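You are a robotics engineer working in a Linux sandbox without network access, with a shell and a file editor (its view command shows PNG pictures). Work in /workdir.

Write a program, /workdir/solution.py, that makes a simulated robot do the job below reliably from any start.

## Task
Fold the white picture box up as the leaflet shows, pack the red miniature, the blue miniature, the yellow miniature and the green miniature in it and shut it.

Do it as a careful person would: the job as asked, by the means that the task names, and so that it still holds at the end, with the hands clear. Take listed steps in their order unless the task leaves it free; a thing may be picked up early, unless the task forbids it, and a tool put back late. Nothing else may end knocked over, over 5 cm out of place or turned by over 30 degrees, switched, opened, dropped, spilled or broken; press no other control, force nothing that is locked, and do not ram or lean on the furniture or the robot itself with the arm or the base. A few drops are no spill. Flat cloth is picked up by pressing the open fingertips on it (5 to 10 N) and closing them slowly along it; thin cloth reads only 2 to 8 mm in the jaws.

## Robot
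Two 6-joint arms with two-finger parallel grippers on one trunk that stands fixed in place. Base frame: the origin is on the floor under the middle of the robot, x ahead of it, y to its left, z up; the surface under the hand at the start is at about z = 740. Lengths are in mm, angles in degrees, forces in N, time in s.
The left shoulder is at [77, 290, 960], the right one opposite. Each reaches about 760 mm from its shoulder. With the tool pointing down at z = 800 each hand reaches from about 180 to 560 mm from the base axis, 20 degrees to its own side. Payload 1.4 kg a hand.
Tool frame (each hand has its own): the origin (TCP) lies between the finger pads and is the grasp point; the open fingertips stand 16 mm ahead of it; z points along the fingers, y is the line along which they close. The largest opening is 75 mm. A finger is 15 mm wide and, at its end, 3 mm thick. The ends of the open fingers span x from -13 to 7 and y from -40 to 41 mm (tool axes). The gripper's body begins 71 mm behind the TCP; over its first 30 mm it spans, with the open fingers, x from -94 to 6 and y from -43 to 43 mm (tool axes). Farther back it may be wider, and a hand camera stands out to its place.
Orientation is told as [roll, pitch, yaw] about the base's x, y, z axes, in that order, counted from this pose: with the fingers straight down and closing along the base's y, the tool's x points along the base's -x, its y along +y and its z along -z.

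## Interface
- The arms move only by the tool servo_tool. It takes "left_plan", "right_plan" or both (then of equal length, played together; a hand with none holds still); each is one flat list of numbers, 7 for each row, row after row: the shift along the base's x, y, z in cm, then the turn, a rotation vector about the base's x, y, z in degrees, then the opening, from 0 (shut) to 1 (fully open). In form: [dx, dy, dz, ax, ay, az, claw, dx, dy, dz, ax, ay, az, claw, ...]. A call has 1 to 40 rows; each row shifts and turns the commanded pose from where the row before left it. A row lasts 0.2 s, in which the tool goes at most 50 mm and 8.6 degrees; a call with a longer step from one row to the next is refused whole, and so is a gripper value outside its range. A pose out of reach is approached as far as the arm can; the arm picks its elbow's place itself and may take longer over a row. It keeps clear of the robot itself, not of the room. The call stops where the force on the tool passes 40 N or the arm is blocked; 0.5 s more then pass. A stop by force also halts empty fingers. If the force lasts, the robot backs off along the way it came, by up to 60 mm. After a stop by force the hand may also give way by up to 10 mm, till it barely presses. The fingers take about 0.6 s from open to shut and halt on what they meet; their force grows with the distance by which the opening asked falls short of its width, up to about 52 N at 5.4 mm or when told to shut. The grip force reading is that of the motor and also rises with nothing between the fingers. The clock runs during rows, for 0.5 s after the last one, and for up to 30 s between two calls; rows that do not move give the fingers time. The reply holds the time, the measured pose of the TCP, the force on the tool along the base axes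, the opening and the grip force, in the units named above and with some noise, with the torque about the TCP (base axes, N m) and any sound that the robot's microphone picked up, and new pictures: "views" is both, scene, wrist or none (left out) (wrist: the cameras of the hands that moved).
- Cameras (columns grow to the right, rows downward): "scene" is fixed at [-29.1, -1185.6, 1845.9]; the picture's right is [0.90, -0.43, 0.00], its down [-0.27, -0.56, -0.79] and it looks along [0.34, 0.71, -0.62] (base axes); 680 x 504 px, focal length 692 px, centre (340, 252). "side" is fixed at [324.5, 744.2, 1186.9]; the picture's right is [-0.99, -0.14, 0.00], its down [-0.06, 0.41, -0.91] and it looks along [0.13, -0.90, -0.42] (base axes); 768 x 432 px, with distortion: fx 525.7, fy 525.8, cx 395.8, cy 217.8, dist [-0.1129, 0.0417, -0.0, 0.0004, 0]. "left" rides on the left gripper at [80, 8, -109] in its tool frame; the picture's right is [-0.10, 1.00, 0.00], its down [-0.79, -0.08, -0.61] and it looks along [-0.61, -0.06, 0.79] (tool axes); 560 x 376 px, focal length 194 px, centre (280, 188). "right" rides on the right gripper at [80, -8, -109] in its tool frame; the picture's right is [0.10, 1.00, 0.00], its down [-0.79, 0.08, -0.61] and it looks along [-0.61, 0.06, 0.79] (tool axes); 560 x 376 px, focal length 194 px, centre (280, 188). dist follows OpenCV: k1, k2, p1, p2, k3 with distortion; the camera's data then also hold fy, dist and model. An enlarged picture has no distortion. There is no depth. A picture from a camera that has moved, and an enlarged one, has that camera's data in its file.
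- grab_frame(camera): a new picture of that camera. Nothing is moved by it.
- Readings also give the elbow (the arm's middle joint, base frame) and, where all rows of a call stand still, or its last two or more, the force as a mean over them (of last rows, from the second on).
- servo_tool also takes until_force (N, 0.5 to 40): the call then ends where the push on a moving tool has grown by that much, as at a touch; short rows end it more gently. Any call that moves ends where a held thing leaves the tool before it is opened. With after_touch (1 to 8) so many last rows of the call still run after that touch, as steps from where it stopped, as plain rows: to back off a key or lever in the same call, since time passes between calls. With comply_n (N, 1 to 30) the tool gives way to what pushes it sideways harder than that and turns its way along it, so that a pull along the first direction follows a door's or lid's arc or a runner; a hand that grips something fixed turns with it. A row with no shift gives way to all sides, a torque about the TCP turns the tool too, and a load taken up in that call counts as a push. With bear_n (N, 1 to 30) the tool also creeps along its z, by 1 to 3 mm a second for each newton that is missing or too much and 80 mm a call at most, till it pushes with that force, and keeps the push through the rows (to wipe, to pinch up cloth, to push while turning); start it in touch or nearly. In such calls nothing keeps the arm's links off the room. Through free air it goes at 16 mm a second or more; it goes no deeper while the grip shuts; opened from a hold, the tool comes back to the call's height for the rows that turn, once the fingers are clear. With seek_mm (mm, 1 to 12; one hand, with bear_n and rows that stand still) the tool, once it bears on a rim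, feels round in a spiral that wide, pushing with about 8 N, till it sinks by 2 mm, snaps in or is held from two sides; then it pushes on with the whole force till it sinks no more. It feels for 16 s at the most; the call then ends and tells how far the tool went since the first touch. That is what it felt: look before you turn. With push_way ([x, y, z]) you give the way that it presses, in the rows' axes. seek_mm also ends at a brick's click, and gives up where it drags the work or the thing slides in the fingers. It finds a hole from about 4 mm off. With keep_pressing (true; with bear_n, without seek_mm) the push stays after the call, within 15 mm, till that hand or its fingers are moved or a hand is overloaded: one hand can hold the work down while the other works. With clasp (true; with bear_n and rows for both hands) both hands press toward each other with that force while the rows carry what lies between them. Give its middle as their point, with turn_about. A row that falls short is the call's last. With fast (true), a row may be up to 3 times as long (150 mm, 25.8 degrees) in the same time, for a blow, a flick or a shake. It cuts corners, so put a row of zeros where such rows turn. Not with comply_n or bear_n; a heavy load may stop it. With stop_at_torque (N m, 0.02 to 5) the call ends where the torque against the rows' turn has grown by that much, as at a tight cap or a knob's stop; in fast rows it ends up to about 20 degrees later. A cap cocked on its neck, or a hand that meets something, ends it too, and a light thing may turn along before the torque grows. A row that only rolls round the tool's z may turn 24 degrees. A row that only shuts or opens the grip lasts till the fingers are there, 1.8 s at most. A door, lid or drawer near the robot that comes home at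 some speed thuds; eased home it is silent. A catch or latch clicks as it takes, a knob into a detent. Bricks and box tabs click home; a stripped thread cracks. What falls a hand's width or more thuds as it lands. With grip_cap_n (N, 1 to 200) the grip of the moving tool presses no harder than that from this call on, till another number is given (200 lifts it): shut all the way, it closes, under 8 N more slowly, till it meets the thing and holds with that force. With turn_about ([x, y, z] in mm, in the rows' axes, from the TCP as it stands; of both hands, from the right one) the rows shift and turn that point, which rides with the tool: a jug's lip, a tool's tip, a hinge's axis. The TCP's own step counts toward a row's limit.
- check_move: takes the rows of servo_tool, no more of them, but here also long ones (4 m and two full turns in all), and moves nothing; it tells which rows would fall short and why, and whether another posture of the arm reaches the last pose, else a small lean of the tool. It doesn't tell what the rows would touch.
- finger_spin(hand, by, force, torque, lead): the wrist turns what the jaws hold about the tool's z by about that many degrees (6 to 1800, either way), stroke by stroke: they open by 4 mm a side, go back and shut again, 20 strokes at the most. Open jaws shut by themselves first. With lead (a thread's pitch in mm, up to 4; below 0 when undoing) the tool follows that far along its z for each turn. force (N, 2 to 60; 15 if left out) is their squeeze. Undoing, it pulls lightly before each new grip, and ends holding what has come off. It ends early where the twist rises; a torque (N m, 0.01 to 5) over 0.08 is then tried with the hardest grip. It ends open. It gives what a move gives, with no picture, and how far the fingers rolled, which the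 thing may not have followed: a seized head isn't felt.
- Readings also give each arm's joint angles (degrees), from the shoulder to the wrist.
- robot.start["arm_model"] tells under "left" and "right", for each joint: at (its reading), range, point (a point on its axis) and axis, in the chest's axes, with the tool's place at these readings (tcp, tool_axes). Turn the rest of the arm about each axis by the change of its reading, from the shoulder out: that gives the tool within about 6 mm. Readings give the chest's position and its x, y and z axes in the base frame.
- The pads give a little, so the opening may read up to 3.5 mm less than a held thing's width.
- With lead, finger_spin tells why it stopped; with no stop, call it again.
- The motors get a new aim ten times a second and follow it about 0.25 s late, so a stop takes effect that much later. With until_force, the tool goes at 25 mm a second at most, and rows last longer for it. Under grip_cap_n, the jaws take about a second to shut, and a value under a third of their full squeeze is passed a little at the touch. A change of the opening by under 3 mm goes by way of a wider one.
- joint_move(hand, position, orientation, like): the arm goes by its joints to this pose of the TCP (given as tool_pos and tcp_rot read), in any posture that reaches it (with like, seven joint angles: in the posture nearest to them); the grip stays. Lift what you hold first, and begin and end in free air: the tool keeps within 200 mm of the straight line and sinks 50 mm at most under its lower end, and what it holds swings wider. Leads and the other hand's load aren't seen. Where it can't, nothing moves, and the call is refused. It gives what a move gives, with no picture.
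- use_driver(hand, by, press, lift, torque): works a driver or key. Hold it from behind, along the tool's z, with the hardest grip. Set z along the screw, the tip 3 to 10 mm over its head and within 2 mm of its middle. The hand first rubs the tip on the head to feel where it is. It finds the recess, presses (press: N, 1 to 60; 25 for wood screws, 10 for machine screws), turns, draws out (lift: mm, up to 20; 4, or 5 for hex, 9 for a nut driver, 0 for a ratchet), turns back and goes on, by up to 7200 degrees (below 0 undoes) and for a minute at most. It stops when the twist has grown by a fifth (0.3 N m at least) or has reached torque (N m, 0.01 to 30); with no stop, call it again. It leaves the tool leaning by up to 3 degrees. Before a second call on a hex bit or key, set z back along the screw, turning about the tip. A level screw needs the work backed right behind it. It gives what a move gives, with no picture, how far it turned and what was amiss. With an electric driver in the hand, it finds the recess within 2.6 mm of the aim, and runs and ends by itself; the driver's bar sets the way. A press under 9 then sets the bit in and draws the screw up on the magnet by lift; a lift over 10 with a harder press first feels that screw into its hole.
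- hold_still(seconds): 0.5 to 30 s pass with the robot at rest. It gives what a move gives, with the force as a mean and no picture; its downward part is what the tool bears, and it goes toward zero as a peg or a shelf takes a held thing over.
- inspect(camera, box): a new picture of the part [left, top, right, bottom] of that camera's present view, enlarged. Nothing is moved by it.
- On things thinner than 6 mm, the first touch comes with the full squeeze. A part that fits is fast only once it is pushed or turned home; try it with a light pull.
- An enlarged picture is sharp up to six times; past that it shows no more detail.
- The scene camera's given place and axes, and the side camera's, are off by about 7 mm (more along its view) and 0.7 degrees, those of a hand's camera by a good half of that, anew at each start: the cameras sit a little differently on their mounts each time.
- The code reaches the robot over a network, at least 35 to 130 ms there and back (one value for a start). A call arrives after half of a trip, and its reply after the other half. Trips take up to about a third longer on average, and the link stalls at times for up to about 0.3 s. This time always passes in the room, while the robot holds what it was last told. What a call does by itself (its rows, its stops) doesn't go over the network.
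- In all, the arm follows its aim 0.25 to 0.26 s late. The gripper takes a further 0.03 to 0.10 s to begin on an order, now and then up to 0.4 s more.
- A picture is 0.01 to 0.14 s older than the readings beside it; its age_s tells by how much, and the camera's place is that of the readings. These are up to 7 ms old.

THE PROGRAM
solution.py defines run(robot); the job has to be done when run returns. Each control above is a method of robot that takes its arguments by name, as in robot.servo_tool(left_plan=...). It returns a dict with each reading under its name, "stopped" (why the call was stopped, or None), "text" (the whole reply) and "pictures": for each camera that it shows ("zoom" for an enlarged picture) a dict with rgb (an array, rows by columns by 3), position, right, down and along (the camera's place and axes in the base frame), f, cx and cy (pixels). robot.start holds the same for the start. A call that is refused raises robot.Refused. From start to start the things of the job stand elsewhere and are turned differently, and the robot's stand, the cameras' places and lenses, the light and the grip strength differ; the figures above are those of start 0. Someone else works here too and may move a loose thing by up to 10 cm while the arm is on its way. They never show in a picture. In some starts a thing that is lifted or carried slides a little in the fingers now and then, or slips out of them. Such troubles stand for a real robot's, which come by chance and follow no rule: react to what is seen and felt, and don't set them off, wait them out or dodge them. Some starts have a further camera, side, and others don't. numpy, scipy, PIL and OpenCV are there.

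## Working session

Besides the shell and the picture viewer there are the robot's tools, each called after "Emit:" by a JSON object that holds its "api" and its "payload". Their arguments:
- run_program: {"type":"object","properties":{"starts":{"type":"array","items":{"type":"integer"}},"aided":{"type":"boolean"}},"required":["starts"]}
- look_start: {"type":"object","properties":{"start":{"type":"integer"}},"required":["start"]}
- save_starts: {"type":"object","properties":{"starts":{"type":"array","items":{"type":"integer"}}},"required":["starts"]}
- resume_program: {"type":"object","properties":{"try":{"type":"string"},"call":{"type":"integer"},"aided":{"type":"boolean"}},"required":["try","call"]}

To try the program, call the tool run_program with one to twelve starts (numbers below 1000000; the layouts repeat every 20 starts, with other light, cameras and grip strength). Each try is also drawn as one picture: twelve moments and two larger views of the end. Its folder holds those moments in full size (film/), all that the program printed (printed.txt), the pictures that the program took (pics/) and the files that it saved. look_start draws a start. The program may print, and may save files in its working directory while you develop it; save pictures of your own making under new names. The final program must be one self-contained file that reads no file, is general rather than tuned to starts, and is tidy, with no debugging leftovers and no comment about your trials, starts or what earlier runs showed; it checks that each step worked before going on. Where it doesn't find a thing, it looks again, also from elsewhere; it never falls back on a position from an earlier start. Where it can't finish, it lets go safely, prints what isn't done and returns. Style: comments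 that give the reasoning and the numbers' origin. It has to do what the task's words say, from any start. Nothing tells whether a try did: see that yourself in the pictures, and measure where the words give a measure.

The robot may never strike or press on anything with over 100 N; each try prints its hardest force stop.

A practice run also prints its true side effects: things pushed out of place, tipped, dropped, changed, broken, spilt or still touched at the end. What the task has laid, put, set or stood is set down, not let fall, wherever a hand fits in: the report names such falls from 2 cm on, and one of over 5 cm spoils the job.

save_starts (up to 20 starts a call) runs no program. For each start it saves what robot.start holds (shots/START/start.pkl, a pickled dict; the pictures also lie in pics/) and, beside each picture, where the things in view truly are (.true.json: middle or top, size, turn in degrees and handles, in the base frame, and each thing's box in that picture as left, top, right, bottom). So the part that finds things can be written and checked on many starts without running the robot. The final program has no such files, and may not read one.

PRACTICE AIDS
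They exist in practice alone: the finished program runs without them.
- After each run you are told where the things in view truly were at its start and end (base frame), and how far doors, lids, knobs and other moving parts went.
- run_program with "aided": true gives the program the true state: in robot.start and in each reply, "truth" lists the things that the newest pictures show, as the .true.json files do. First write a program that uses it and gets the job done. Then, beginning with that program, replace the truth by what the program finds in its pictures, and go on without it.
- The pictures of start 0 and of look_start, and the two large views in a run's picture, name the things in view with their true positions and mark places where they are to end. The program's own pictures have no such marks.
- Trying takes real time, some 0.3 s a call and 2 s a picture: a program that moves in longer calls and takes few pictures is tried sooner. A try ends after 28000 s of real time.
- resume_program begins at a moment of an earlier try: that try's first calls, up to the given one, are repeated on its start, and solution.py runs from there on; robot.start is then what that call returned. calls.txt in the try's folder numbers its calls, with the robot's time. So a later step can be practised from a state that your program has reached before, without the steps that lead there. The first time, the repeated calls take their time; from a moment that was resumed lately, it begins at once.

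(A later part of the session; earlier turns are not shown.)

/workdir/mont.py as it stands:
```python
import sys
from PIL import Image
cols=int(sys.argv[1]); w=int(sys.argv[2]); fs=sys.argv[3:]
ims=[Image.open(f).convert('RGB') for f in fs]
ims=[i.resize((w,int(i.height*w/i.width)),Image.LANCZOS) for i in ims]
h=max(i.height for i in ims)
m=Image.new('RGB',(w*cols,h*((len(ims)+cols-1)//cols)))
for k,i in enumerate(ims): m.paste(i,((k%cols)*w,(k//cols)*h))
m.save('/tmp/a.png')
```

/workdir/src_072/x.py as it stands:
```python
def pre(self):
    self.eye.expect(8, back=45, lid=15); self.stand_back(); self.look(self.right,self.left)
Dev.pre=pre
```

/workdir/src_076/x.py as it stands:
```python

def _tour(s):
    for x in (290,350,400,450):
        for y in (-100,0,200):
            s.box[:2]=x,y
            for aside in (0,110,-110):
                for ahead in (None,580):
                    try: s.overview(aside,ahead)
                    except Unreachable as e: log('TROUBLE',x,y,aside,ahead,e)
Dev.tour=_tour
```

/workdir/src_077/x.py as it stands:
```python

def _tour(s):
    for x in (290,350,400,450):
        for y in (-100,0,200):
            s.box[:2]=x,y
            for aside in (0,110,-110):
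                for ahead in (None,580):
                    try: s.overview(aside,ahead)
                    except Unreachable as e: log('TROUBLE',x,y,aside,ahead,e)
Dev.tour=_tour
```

```bash
cd /workdir; cp -r src src_080; ./sum 080; grep -l FORCED runs/080*/log.txt | sed 's/.*start//; s/.log.txt//' | tr '\n' ' '; for s in 107 110; do echo "---- $s"; W=150 ./lg $s '== fold_front' '== raise_lid' | head -60; done
```

```text
100 last ('shut', '838') | far_s175 near_115 ears128 front125 raise52 near_48 far_w40 flap34 pack103 | stops 0 OOR 0 ERR 5
101 last ('shut', '906') | far_s241 near_114 ears133 front128 raise53 near_50 far_w40 flap34 pack96 | stops 1 OOR 3 ERR 13
102 last ('shut', '956') | far_s243 near_144 ears136 front131 raise53 near_51 far_w40 flap35 pack105 | stops 0 OOR 3 ERR 5
103 last ('shut', '884') | far_s142 near_114 ears129 front214 raise48 near_49 far_w39 flap34 pack98 | stops 0 OOR 0 ERR 8
     #274'the tabs are not in their slots'
104 last ('shut', '948') | far_s265 near_114 ears132 front137 raise48 near_53 far_w40 flap37 pack104 | stops 2 OOR 1 ERR 16
105 last ('shut', '944') | far_s145 near_153 ears145 front208 raise51 near_51 far_w37 flap35 pack102 | stops 0 OOR 7 ERR 11
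     #310'the tabs are not in their slots'
106 last ('shut', '812') | far_s143 near_118 ears131 front133 raise48 near_50 far_w39 flap35 pack97 | stops 0 OOR 0 ERR 9
107 last ('fold_front', '544') | far_s282 near_113 ears132 | stops 1 OOR 2 ERR 35
     #390'the tabs are not in their slots'; #462'the box is not to be seen'; #476'the tabs are not in their slots'; #481'no posture for [444. -18. 809.]'; #486'no posture for [444. -18. 809.]'; #491'no posture for [444. -18. 809.]'; 'enough'
108 last ('shut', '833') | far_s175 near_127 ears130 front115 raise52 near_49 far_w39 flap34 pack96 | stops 1 OOR 0 ERR 6
109 last ('shut', '807') | far_s139 near_117 ears134 front116 raise53 near_51 far_w40 flap37 pack103 | stops 0 OOR 0 ERR 9
110 last ('fold_front', '444') | far_s180 near_118 ears130 | stops 1 OOR 1 ERR 8
     #297'the box is not to be seen'; #310'the tabs are not in their slots'; #315'no posture for [439. -69. 810.]'; #320'no posture for [438. -69. 809.]'; #325'no posture for [438. -69. 809.]'; #330'no posture for [438. -70. 809.]'; 'enough'
111 last ('shut', '914') | far_s220 near_143 ears129 front133 raise48 near_49 far_w39 flap34 pack101 | stops 0 OOR 0 ERR 3
103 105 107 110 ---- 107
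== fold_front #315 12:13:01 t=544
v062 #318 l 0.83 (379 1 -0) ERR ear++36
v063 #324 l 0.83 (364 2 -0) ERR ear++37
v064 #327 l 0.83 (365 2 -0) ERR ear++37
 side+=93 o2.3 g54 e (-4 2 -1) F (5 -2 9)
v066 #336 lr 0.85 (363 7 -0) ERR ear++37
 >> 340 right hand OOR: row 10 (row 10: the arm would meet the robot's body; short by 16.0 mm and 3.0 degrees)
v067 #341 r 0.75 (362 4 -0) top=4 front=7 ERR ear++37
 front=36 top=10 inner=8 ear+=62 ear-=90 side+=85? side-=78 o0.0 g41 e (1 1 -1) F (3 4 -3)
 front=71 top=7 inner=6 ear+=82 ear-=90 side+=85? side-=92 o0.0 g41 e (-2 -1 1) F (3 4 -3)
 front=85 top=7 inner=6 ear+=87 ear-=90 side+=85? side-=92 o0.0 g41 e (-2 0 -0) F (3 4 -2)
 front=91 top=38 inner=35 ear+=99 ear-=90 side+=76 side-=92 o0.0 g41 e (-3 0 -2) F (-6 6 8)
 front=91 top=37 inner=43 ear+=97 ear-=90 side+=76 side-=92 o17.9 g0 e (-1 -1 -4) F (-1 -1 3)
 front=90 top=43 inner=49 ear+=96 ear-=90 side+=78 side-=86 o17.9 g0 e (-1 4 -0) F (0 -3 21)
 front=85 top=46 inner=57 ear+=89 ear-=90 side+=79 side-=81 o33.5 g1 e (1 -3 -5) F (-3 3 5)
 front=88 top=38 inner=92 ear+=89 ear-=89 side+=82 side-=82 o27.3 g4 e (-0 0 -0) F (1 -0 2)
 front=89 top=40 inner=112 ear+=89 ear-=89 side+=85 side-=85 o18.3 g4 e (-1 -3 2) F (0 -2 12)
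FORCED
 front=91 top=58 inner=122 o8.6 g34 e (2 3 -9) F (1 -2 4)
v068 #386 l 0.57/0.91 (364 3 -1) inner=71 top=27 front=52 ear+=84 side+=87 side-=81 ERR ear++6
v070 #390 lr 0.89 (366 2 -1) ERR inner-9 top+10
TROUBLE #390 Trouble('the tabs are not in their slots') ['fold_front']
v072 #394 lr 0.90 (366 2 -1) ERR inner-6 top+8
 side+=92 o2.3 g54 e (-1 1 -2) F (5 -2 8)
 front=51 top=27 inner=71 ear+=83 ear-=88 side+=86? side-=81 o74.9 g0 e (-3 1 -2) F (2 0 -2)
 front=77 top=27 inner=71 ear+=87 ear-=89 side+=84 side-=92 o74.9 g0 e (-3 -3 0) F (-1 2 -4)
 front=90 top=27 inner=71 ear+=90 ear-=90 side+=84 side-=92 o74.9 g0 e (-3 -3 0) F (-5 6 1)
 front=89 top=27 inner=71 ear+=90 ear-=90 side+=84 side-=92 o43.3 g1 e (-2 -3 1) F (-1 1 4)
 front=89 top=28 inner=71 ear+=90 ear-=90 side+=84 side-=92 o34.7 g1 e (-2 -4 -4) F (-4 5 0)
 front=88 top=38 inner=99 ear+=89 ear-=90 side+=84 side-=92 o26.5 g6 e (-2 1 -4) F (-3 5 4)
 front=88 top=42 inner=108 ear+=89 ear-=90 side+=85 side-=92 o20.7 g2 e (-0 -0 0) F (1 -2 1)
 front=91 top=60 inner=120 ear+=90 ear-=90 side+=87 side-=87 o10.9 g54 e (4 -3 2) F (-4 6 13)
 front=91 top=61 inner=119 ear+=90 ear-=90 side+=87 side-=87 o12.1 g54 e (4 -1 2) F (-3 9 16)
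 front=91 top=61 inner=119 ear+=90 ear-=90 side+=88 side-=87 o12.5 g54 e (2 -1 1) F (-3 8 19)
 >> 454 left hand OOR: row 3 (row 3: the arm would meet the other arm; short by 8.0 mm and 1.0 degrees)
v077 #462 l 0.37/0.32/0.40/0.35 (374 -16 -5) off(48 -2 49) front=91 inner=125 top=50 side-=89 ear+=90 back=11 ERR inner-22 top+26 back-9
TROUBLE #462 Trouble('the box is not to be seen') ['fold_front', 'seat', 'sight', 'look']
v079 #469 lr 0.26/0.26/0.31/0.72 (335 18 -49) off(9 -1 -1) inner=76 top=22 front=52 side-=81 ear+=84 ERR inner+30 top+58 front+43 ear++7
v080 #472 l 0.51/0.92 (334 16 -49) ERR ear++7
v082 #476 lr 0.86 (333 14 -49) back=4 ERR ear++7
TROUBLE #476 Trouble('the tabs are not in their slots') ['fold_front']
v084 #480 lr 0.86 (334 14 -49) ERR inner-9 top+9 ear++8
TROUBLE #481 Unreachable('no posture for [444. -18. 809.]') ['fold_front', 'slide', 'carry', 'take_handle']
v086 #485 lr 0.87 (334 13 -49) ERR inner-8 top+9 ear++8
TROUBLE #486 Unreachable('no posture for [444. -18. 809.]') ['fold_front', 'slide', 'carry', 'take_handle']
v088 #490 lr 0.86 (334 13 -49) ERR inner-10 top+12 ear++8
TROUBLE #491 Unreachable('no posture for [444. -18. 809.]') ['fold_front', 'slide', 'carry', 'take_handle']
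CRASH RuntimeError('enough')
 at run if not s.attempt(getattr(s,step)): log('GAVE UP'); break
 at attempt self.troubled(trouble)
 at troubled if s.bad>MAXBAD: raise RuntimeError('enough')
== end #491 12:20:59
---- 110
== fold_front #234 12:11:09 t=444
 side+=92 o2.5 g55 e (2 1 8) F (4 2 12)
v047 #251 r 0.86 (372 -1 -0) top=4 front=6 
 front=36 top=9 inner=8 ear+=88 ear-=90 side+=83? side-=77 o0.0 g35 e (1 1 -0) F (3 4 -3)
 front=68 top=7 inner=6 ear+=88 ear-=90 side+=83? side-=92 o0.0 g34 e (-2 -1 -0) F (4 3 -2)
 front=84 top=7 inner=6 ear+=88 ear-=90 side+=83? side-=92 o0.0 g35 e (-2 -1 0) F (4 3 -2)
 front=91 top=58 inner=11 ear+=97 ear-=90 side+=83 side-=92 o0.0 g36 e (-1 1 -1) F (-7 6 4)
 front=91 top=64 inner=9 ear+=98 ear-=90 side+=84 side-=92 o18.1 g0 e (4 -1 -2) F (-4 1 2)
 front=87 top=84 inner=13 ear+=96 ear-=90 side+=88 side-=88 o17.8 g0 e (4 4 -2) F (0 -2 19)
 front=83 top=81 inner=18 ear+=91 ear-=91 side+=86 side-=86 o34.0 g0 e (3 -0 -4) F (-3 2 5)
 front=88 top=97 inner=52 ear+=90 ear-=90 side+=90 side-=90 o24.8 g4 e (1 8 -13) F (-3 2 2)
 front=88 top=75 inner=89 ear+=89 ear-=89 side+=87 side-=87 o18.7 g3 e (0 -0 -0) F (-1 1 -0)
FORCED
 front=90 top=70 inner=110 o8.6 g34 e (-0 0 -0) F (1 -0 0)
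v048 #297 l 0.27/0.27/0.40/0.47 (304 -50 -58) off(-23 -22 -1) inner=120 front=91 top=60 side-=87 side+=87 ERR inner-17 top+17
TROUBLE #297 Trouble('the box is not to be seen') ['fold_front', 'seat', 'sight', 'look']
v050 #303 lr 0.29/0.31/0.35/0.80 (336 -23 -56) off(1 -6 -1) inner=66 ear-=84 top=51 front=54 ERR inner+41 ear-+7 top+31 front+42 ear++5
v051 #306 l 0.63/0.88 (333 -18 -56) off(-2 -1 -1) ERR inner+18 top-36 ear++5 ear-+7
v053 #310 lr 0.85 (333 -21 -56) ERR inner+24 ear-+6 top-24 ear++5
TROUBLE #310 Trouble('the tabs are not in their slots') ['fold_front']
v055 #314 lr 0.84 (332 -20 -56) ERR inner+16 ear-+6 top-14 ear++5
TROUBLE #315 Unreachable('no posture for [439. -69. 810.]') ['fold_front', 'slide', 'carry', 'take_handle']
v057 #319 lr 0.85 (332 -21 -56) ERR inner+13 ear-+5 top-10 ear++5
TROUBLE #320 Unreachable('no posture for [438. -69. 809.]') ['fold_front', 'slide', 'carry', 'take_handle']
v059 #324 lr 0.86 (332 -21 -56) ERR inner+10 ear-+5 top-6 ear++5
TROUBLE #325 Unreachable('no posture for [438. -69. 809.]') ['fold_front', 'slide', 'carry', 'take_handle']
v061 #329 lr 0.85 (332 -21 -56) ERR inner+9 ear-+5 ear++5
TROUBLE #330 Unreachable('no posture for [438. -70. 809.]') ['fold_front', 'slide', 'carry', 'take_handle']
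CRASH RuntimeError('enough')
 at run if not s.attempt(getattr(s,step)): log('GAVE UP'); break
 at attempt self.troubled(trouble)
 at troubled if s.bad>MAXBAD: raise RuntimeError('enough')
== end #330 12:15:52
```

```bash
cd /workdir && for s in 107 110; do awk '/FORCED/{on=1} on' runs/080_start$s/log.txt | grep -B3 -m1 "0.[23][0-9]/" | cut -c1-120; done; W=150 ./lg 107 '== fold_ears' '== fold_front'; python3 - <<'E'
import glob,re,collections
c=collections.Counter()
for d in sorted(glob.glob('runs/07[567]_start*')+glob.glob('runs/080*')):
    step=''
    for l in open(d+'/log.txt'):
        if l.startswith('=='): step=l.split()[1]
        m=re.search(r'limit at|blocked|left the tool',l)
        if m: c[step,m[0]]+=1
for k,v in sorted(c.items()): print(k,v)
E
```

```text
    front=91 top=61 inner=119 ear+=90 ear-=90 side+=87 side-=87 o12.1 g54 e (4 -1 2) F (-3 9 16)
    front=91 top=61 inner=119 ear+=90 ear-=90 side+=88 side-=87 o12.5 g54 e (2 -1 1) F (-3 8 19)
  >> 454 left hand OOR: row 3 (row 3: the arm would meet the other arm; short by 8.0 mm and 1.0 degrees)
v077 #462 l 0.37/0.32/0.40/0.35 (374 -16 -5) off(48 -2 49) front=91 inner=125 top=50 side-=89 ear+=90 back=11 ERR inner-
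FORCED
    front=90 top=70 inner=110 o8.6 g34 e (-0 0 -0) F (1 -0 0)
v048 #297 l 0.27/0.27/0.40/0.47 (304 -50 -58) off(-23 -22 -1) inner=120 front=91 top=60 side-=87 side+=87 ERR inner-17 t
== fold_ears #269 12:09:50 t=412
v052 #272 r 0.78 (375 5 1) off(5 -8 -1) ERR heel++8 side+-10
v053 #275 l 0.91 (374 6 1) ERR heel++6
v054 #282 l 0.80 (373 4 0) ear+=55 ERR ear++36 heel++5
v055 #284 l 0.82 (378 4 0) off(6 -7 -2) ERR heel++5
v056 #291 l 0.84 (377 3 0) ear-=90 ERR heel++5
v057 #295 l 0.87 (380 3 0) side-=76 ERR ear++36
v058 #298 r 0.92 (380 3 0) ERR ear++36
v059 #305 r 0.90 (381 2 0) heel+=89 side+=82 ERR ear++36
v060 #307 r 0.80 (381 3 -0) ERR ear++36
v061 #314 r 0.81 (381 2 -0) heel-=91 ERR ear++35
== fold_front #315 12:13:01 t=544
('find_board', 'blocked') 8
('find_board', 'left the tool') 97
('find_board', 'limit at') 23
('fold_front', 'blocked') 1
('fold_front', 'left the tool') 124
('fold_front', 'limit at') 4
('fold_near_side', 'left the tool') 80
('fold_near_side', 'limit at') 5
('pack', 'limit at') 3
```

```bash
cd /workdir && D=runs/080_start107; python3 mont.py 2 760 $D/v053.jpg $D/v054.jpg $D/v056.jpg $D/v062.jpg; W=150 ./lg 107 '== fold_near_side' '== fold_ears' | tail -8
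```

```text
 F(-4 -0 24) l38/g0 l36/g0 l35/g11 l34/g19 >> 242 row 3L: HL
 side-=33 o32.0 g6 e (-1 3 -1) F (-7 0 20)
 side-=73 o31.6 g13 e (-1 3 -0) F (-7 4 12)
v049 #253 l 0.87 (365 6 0) side-=41 ERR ear++6
v050 #256 l 0.85 (366 7 1) ERR ear++6
 side-=136 o2.3 g40 e (9 0 -2) F (-4 1 13)
v051 #269 l 0.80 (365 8 1) off(-5 -5 -1) side-=81 ERR side-+12 ear++6
== fold_ears #269 12:09:50 t=412
```

View /tmp/a.png

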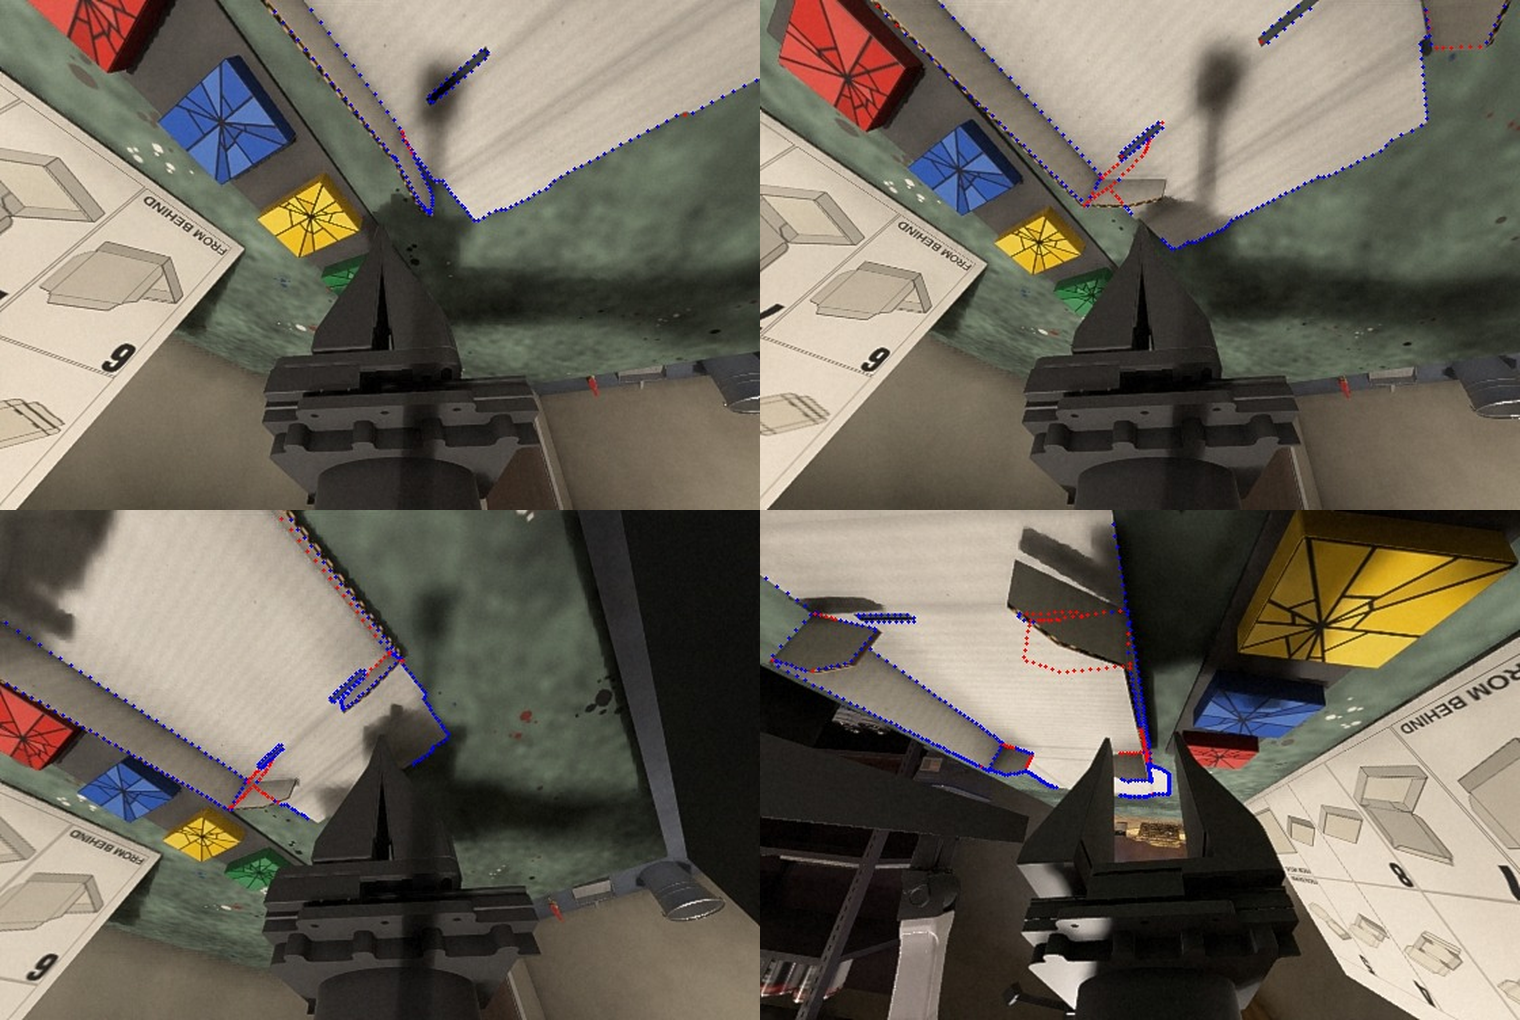

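```bash
cd /workdir; wc -l src/*.py; cat src/x.py; cat mk
```

```text
   337 src/arm.py
   188 src/box.py
   114 src/dev.py
    60 src/dev_old.py
    56 src/e_ear.py
    55 src/e_fold.py
    95 src/e_ratchet.py
   213 src/eye.py
   102 src/find.py
  1017 src/job.py
    69 src/lib0.py
    15 src/x.py
  2321 total
def lock_tabs(s):
    if int(s.robot.start['left_tool_pos'][0]*10)%3==0 and not getattr(s,'forced',0):
        s.forced=1; log('FORCED'); arm=s.left
        arm.wait(4,claw=6).go(); s.note('front top inner'); arm.to(step=3).wait(3,claw=40); s.rise(arm)
        s.eye.expect(2, front=90, top=77, inner=103, **{'side+': 89, 'side-': 89, 'ear+': 90, 'ear-': 90}); s.eye.loosen(5, 2)
        return True
    return Job.lock_tabs(s)
Dev.lock_tabs=lock_tabs
def retry_front(s):
    s.eye.expect(15, front=45, top=65, inner=25); s.forced=1
    s.let_go(); s.overview(); s.fold_front()
Dev.retry_front=retry_front
def curl(s):
    s.eye.expect(1,front=53,top=55,inner=62); s.fold_front()
Dev.curl=curl
#!/bin/bash
# ./mk START [RUN CKPT [steps...]]   builds the dev solution (optionally resuming) and dry-runs it
cd /workdir; S=$1; R=None; T='[]'
if [ -n "$2" ]; then D=$(ls -d runs/$2*_start$S | tail -1); R="'/workdir/$D/ck_$3.pkl'"; C=$3; shift 3; T=$(python3 -c "import sys;print(sys.argv[1:])" "$@"); [ "$T" = '[]' ] && T="STEPS[STEPS.index('$C'):]"
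python3 -c "import pickle;print('resume try','$(basename $D)','call',pickle.load(open($R,'rb'))['n'])"; fi
(cat src/arm.py src/box.py src/eye.py src/find.py src/job.py src/dev.py; [ -f src/x.py ] && cat src/x.py; echo "RESUME=$R; TODO=$T") > solution.py
python3 dry.py $((S%20)) 2>&1 | tail -4; grep -v ' push (' /tmp/dry/log.txt | grep -v "^==" | tail -12 | cut -c1-170
```

```bash
cd /workdir; cat src/arm.py
```

```text
import copy
import re

import numpy as np
import cv2
from scipy.spatial.transform import Rotation

DOWN = np.diag([-1.0, 1.0, -1.0])
JOINTS = [0, 1, 3, 4, 5, 6]
FRICTION = np.array([0.26, 0.68, 0.48, 0.47, 0.41, 0.35])
SAG = np.array([0.04, -0.40, 0.20, -0.08, -0.06, 0.09])
BACKLASH = np.array([0.15, 0.06, 0.04, 0.06, 0.05, 0.03])
STIFFNESS = np.array([80.0, 80.0, 80.0, 10.0, 10.0, 10.0])
FINGER_BALLS = [(0, 2, 10, 6), (-8, 4, -10, 12), (-13, 10, -42, 19), (-50, 8, -50, 19), (-13, 10, -78, 20),
                (-75, 10, -78, 20)]
HAND_BALLS = [(-45, 0, -85, 34), (-45, 0, -115, 34), (0, 0, -125, 12), (25, 0, -125, 12), (50, 0, -125, 12),
              (85, 0, -118, 22)]
SPAN = 75.0
UP = np.array([0.0, 0.0, 1.0])
SHUT_TIP = np.array([0.0, 0.0, 16.0])


def vec(*v):
    return np.array(v, float)


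def turn(*degrees):
    return cv2.Rodrigues(np.radians(np.array(degrees, float).ravel()))[0]


def turn_of(R):
    return np.degrees(cv2.Rodrigues(R)[0].ravel())


def between(a, b, shifted, turned):
    return a[0] + (b[0] - a[0]) * shifted, turn(turn_of(b[1] @ a[1].T) * turned) @ a[1]


def stride(a, b):
    return max(np.linalg.norm(b[0] - a[0]) / 48, np.linalg.norm(turn_of(b[1] @ a[1].T)) / 8.4)


def gap(a, b):
    return (np.linalg.norm(a[:, None, :3] - b[:, :3], axis=2) - a[:, 3:] - b[:, 3]).min()


class Unreachable(Exception):
    pass


class Chain:
    def __init__(self, model, chest):
        self.at = np.array(model['at'])[JOINTS]
        self.points = np.array(model['point'])[JOINTS] + chest
        axes = np.array(model['axis'])[JOINTS]
        self.axes = axes / np.linalg.norm(axes, axis=1)[:, None]
        self.limits = np.array(model['range'])[JOINTS]
        self.tcp = np.array(model['tcp']) + chest
        self.tool = Rotation.from_matrix(np.array(model['tool_axes']).T).as_matrix()
        self.wrist = self.tool.T @ (self.points[4] - self.tcp)

    def frames(self, q):
        R, t = np.eye(3), np.zeros(3)
        axes, points = np.empty((6, 3)), np.empty((6, 3))
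        for i in range(6):
            axes[i], points[i] = R @ self.axes[i], R @ self.points[i] + t
            R = R @ turn(self.axes[i] * (q[i] - self.at[i]))
            t = points[i] - R @ self.points[i]
        return R @ self.tcp + t, R @ self.tool, axes, points

    def pose(self, q):
        return self.frames(q)[:2]

    def solve(self, p, R, q):
        q = np.array(q, float)
        for _ in range(40):
            now, Rnow, axes, points = self.frames(q)
            miss = np.r_[p - now, np.radians(turn_of(R @ Rnow.T)) * 200]
            if np.abs(miss).max() < 0.02:
                return q
            J = np.vstack([np.cross(axes, now - points).T, axes.T * 200])
            step = np.degrees(np.linalg.solve(J.T @ J + 25 * np.eye(6), J.T @ miss))
            q += step * min(1.0, 25 / np.abs(step).max())
        raise Unreachable('no posture for %s' % np.round(p))

    def inverse(self, p, R):
        wrist = p + R @ self.wrist
        away = wrist - self.points[0]
        home = self.tcp + self.tool @ self.wrist - self.points[0]
        bearing = np.degrees(np.arctan2(away[1], away[0]) - np.arctan2(home[1], home[0]))
        q = vec(self.at[0] + bearing * np.sign(self.axes[0][2]), 30, 70, 60, 90, 0)
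        _, R0, axes, _ = self.frames(q)
        q[5] = np.clip(turn_of(R @ R0.T) @ axes[5], -118, 118)
        q = self.solve(p, R, q)
        q[5] = (q[5] + 180) % 360 - 180
        if self.room(q) < 2:
            raise Unreachable('joints %s' % np.round(q))
        return q

    def balls(self, q, opening):
        p, R, _, joints = self.frames(q)
        hand = [(x, side * (opening / 2 + y), z, r) for side in (1, -1) for x, y, z, r in FINGER_BALLS] + HAND_BALLS
        hand = np.array(hand, float)
        hand[:, :3] = hand[:, :3] @ R.T + p
        arm = [[*joints[4], 47], [*joints[3], 55]]
        arm += [[*(joints[3] + (joints[2] - joints[3]) * s), 38] for s in np.linspace(0.2, 1, 6)]
        return np.vstack([hand, arm])

    def room(self, q):
        return min((q - self.limits[:, 0]).min(), (self.limits[:, 1] - q).min())


class Arm:
    def __init__(self, rig, name):
        self.rig, self.name, self.own = rig, name, 1 if name == 'left' else -1
        self.chain = Chain(rig.reply['arm_model'][name], np.array(rig.reply['chest position']))
        self.claw = min(SPAN, rig.reply[name + '_opening'])
        self.error = lambda q: np.zeros(6)
        self.slip = np.zeros(6)
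        self.resync()

    def reading(self):
        r = self.rig.reply
        R = Rotation.from_euler('xyz', r[self.name + '_tcp_rot'], degrees=True).as_matrix() @ DOWN
        return np.array(r[self.name + '_tool_pos']), R

    def joints(self):
        return self.chain.solve(*self.reading(), np.array(self.rig.reply[self.name + '_joint angles'])[JOINTS])

    def true(self, q):
        return q + self.error(q) - BACKLASH * self.slip

    def pose(self):
        return self.chain.pose(self.true(self.joints()))

    def goal(self):
        return self.chain.pose(self.true(self.q))

    def resync(self):
        self.command = self.reading()
        self.q = self.joints()
        self.push = np.zeros(3)
        self.rows = []

    def last(self):
        return self.rows[-1][:2] if self.rows else self.command

    def plan(self):
        poses, numbers = [self.command], []
        for p, R, claw in self.rows[:40]:
            share = 1 / max(1, stride(poses[-1], (p, R)))
            poses.append(between(poses[-1], (p, R), share, share))
            (p0, R0), (p1, R1) = poses[-2:]
            numbers += [*(p1 - p0) / 10, *turn_of(R1 @ R0.T), np.clip(claw / SPAN, 0, 1)]
        return poses, [float(number) for number in numbers]

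    def played(self, poses, text):
        short = re.search(self.name + r' hand out of reach(.*?)short by ([\d.]+) mm and ([\d.]+) degrees', text)
        self.command, self.rows = poses[-1], self.rows[len(poses) - 1:]
        if short:
            (p0, R0), (p1, R1) = poses[-2:]
            sizes = np.linalg.norm(p1 - p0), np.linalg.norm(turn_of(R1 @ R0.T))
            shares = [1 - float(missing) / max(size, float(missing), 1e-6) for missing, size in zip(short.groups()[1:], sizes)]
            self.command = between(*poses[-2:], *shares)
            away = 8 * vec('body' in short[1], self.own * ('other arm' in short[1]), 0)
            self.rows = [(p + away, R, claw) for p, R, claw in self.rows]

    def at(self, point=SHUT_TIP):
        p, R = self.pose()
        return p + R @ point

    def opening(self):
        return self.rig.reply[self.name + '_opening']

    def settle(self):
        p, R = self.chain.pose(self.joints())
        wanted, Rwanted = self.chain.pose(self.q)
        self.command = self.command[0] + p - wanted, self.command[1] @ Rwanted.T @ R
        return self

    def lack(self, point):
        p, R, axes, points = self.chain.frames(self.joints())
        wanted, Rwanted = self.chain.pose(self.q)
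        J = np.cross(axes, p + R @ point - points).T
        give = J / STIFFNESS @ J.T / 1000 + np.eye(3)
        return np.linalg.solve(give, wanted + Rwanted @ point - p - R @ point)

    def insist(self, times):
        for _ in range(times):
            self.to(push=np.clip(self.push + 0.8 * self.lack(SHUT_TIP), -4, 4)).wait(2).go()

    def grip(self):
        return self.rig.reply[self.name + '_grasp_force']

    def force(self):
        return np.array(self.rig.reply[self.name + '_force'])

    def add(self, p, R, point, push, claw):
        before = self.true(self.q)
        wanted = self.chain.solve(p, R, before)
        self.slip = np.clip(self.slip + (wanted - before) / 0.12, -1, 1)
        q = self.q + wanted - before
        q += wanted - self.true(q)
        _, _, axes, points = self.chain.frames(q)
        torque = np.cross(axes, p + R @ point - points) @ push / 1000
        aim = q + SAG + FRICTION * self.slip + np.degrees(torque / STIFFNESS)
        if min(self.chain.room(q), self.chain.room(aim) + 2) < -2:
            raise Unreachable('%s joints %s' % (self.name, np.round(aim)))
        aim = np.clip(aim, self.chain.limits[:, 0] + 0.5, self.chain.limits[:, 1] - 0.5)
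        ends = self.last(), self.chain.pose(aim)
        n = int(stride(*ends)) + 1
        self.rows += [(*between(*ends, s, s), claw) for s in np.arange(1, n + 1) / n]
        self.q, self.push, self.claw = q, push, claw
        self.rig.planned(self, q, aim)

    def to(self, place=None, R=None, point=SHUT_TIP, push=(0, 0, 0), claw=None, step=30.0, gradually=False):
        p0, R0 = self.goal()
        start = p0 + R0 @ point
        place = start if place is None else np.asarray(place, float)
        R = R0 if R is None else R
        swing = turn_of(R @ R0.T)
        push0, push = self.push, np.asarray(push, float)
        claw0, claw = self.claw, self.claw if claw is None else claw
        n = int(max(np.linalg.norm(place - start) / step, np.linalg.norm(swing) / min(7.0, step),
                    np.linalg.norm(push - push0) / 4)) + 1
        for s in np.arange(1, n + 1) / n:
            Rs = turn(swing * s) @ R0
            self.add(start + (place - start) * s - Rs @ point, Rs, point, push0 + (push - push0) * s,
                     claw0 + (claw - claw0) * s if gradually else claw)
        return self

    def posture(self, place, R, point=SHUT_TIP):
        p = np.asarray(place, float) - R @ point
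        return self.chain.inverse(p, R)

    def swing(self, q1, claw):
        q0 = self.true(self.q)
        reach = np.linalg.norm(self.chain.pose(q1)[0] - self.goal()[0])
        n = int(max(np.abs(q1 - q0).max() / 5.0, reach / 35)) + 1
        for s in np.arange(1, n + 1) / n:
            self.add(*self.chain.pose(q0 + (q1 - q0) * s), SHUT_TIP, np.zeros(3), claw)
        return self

    def wait(self, rows, claw=None):
        self.claw = self.claw if claw is None else claw
        self.rows += [(*self.last(), self.claw)] * rows
        return self

    def go(self):
        return self.rig.go()


class Rig:
    def __init__(self, robot):
        self.robot, self.reply, self.clicks = robot, robot.start, 0
        self.left, self.right = Arm(self, 'left'), Arm(self, 'right')

    def go(self):
        arms = [arm for arm in (self.left, self.right) if arm.rows]
        count = max([len(arm.rows) for arm in arms], default=0)
        for arm in arms:
            arm.wait(count - len(arm.rows))
        while any(arm.rows for arm in arms):
            plans = {arm: arm.plan() for arm in arms}
            self.reply = self.robot.servo_tool(**{arm.name + '_plan': plans[arm][1] for arm in arms})
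            text = self.reply['text']
            self.clicks += text.count('click')
            if self.reply['stopped']:
                for arm in arms:
                    arm.resync()
                return False
            short = re.search(r'out of reach.*?row (\d+)', text)
            for arm in arms:
                arm.played(plans[arm][0][:int(short[1]) + 1 if short else None], text)
        return True

    def hold(self, seconds):
        self.go()
        self.reply = self.robot.hold_still(seconds=seconds)

    def planned(self, arm, q, aim):
        pass


MARGINS = vec(25, 50, 40, 170, -640)
SWEEP = vec(6, 6, 5, 3.5, 3, 1.8)


class Route:
    def __init__(self, arm, other, things, opening):
        self.arm, self.things, self.opening = arm, things, opening
        self.other = other.chain.balls(other.true(other.q), other.claw)

    def clearance(self, q):
        balls = self.arm.chain.balls(q, self.opening)
        x, bottom = balls[:, 0], balls[:, 2] - balls[:, 3]
        return vec(gap(balls[:20], self.things), gap(balls, self.other), bottom.min() - TABLE,
                   (x - balls[:, 3] + np.maximum(0, bottom - 880) * 2)[:20].min(), -(x + balls[:, 3]).max())

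    def slack(self, path, ends, enough):
        worst = 0.0
        for a, b in zip(path, path[1:]):
            n = int(np.linalg.norm((b - a) * SWEEP) / 18) + 1
            for q in np.linspace(a, b, n + 1)[1:]:
                needs = [clear - 4 + 0.1 * np.linalg.norm((q - end) * SWEEP) for end, clear in ends]
                worst = min(worst, (self.clearance(q) - np.min([MARGINS, *needs], 0)).min())
                if worst < enough:
                    return worst
        return worst

    def find(self, goal):
        chain, start = self.arm.chain, self.arm.true(self.arm.q)
        ends = [(q, self.clearance(q)) for q in (start, goal)]
        chance = np.random.default_rng(0)
        def stray(q, size):
            return np.clip(q + chance.normal(size=6) * size / SWEEP, chain.limits[:, 0] + 6, chain.limits[:, 1] - 6)
        def backed(q, by):
            p, R = chain.pose(q)
            try:
                return stray(chain.solve(p - R[:, 2] * by / 2 + (0, 0, by / 2), R, q), 0)
            except Unreachable:
                return q
        paths = [[start, goal]]
        for by in (25, 50, 90):
            first, last = backed(start, by), backed(goal, by)
            paths += [[start, first, goal], [start, last, goal], [start, first, last, goal]]
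            paths += [[start, first, stray((first + last) / 2, size), last, goal] for size in np.linspace(30, 140, 60)]
        paths.sort(key=lambda path: np.linalg.norm(np.diff(path, axis=0) * SWEEP, axis=1).sum())
        best, most = None, -np.inf
        for path in paths:
            slack = self.slack(path, ends, most)
            if slack > most:
                best, most = path, slack
            if most >= 0:
                break
        self.most = most
        return best[1:]
```

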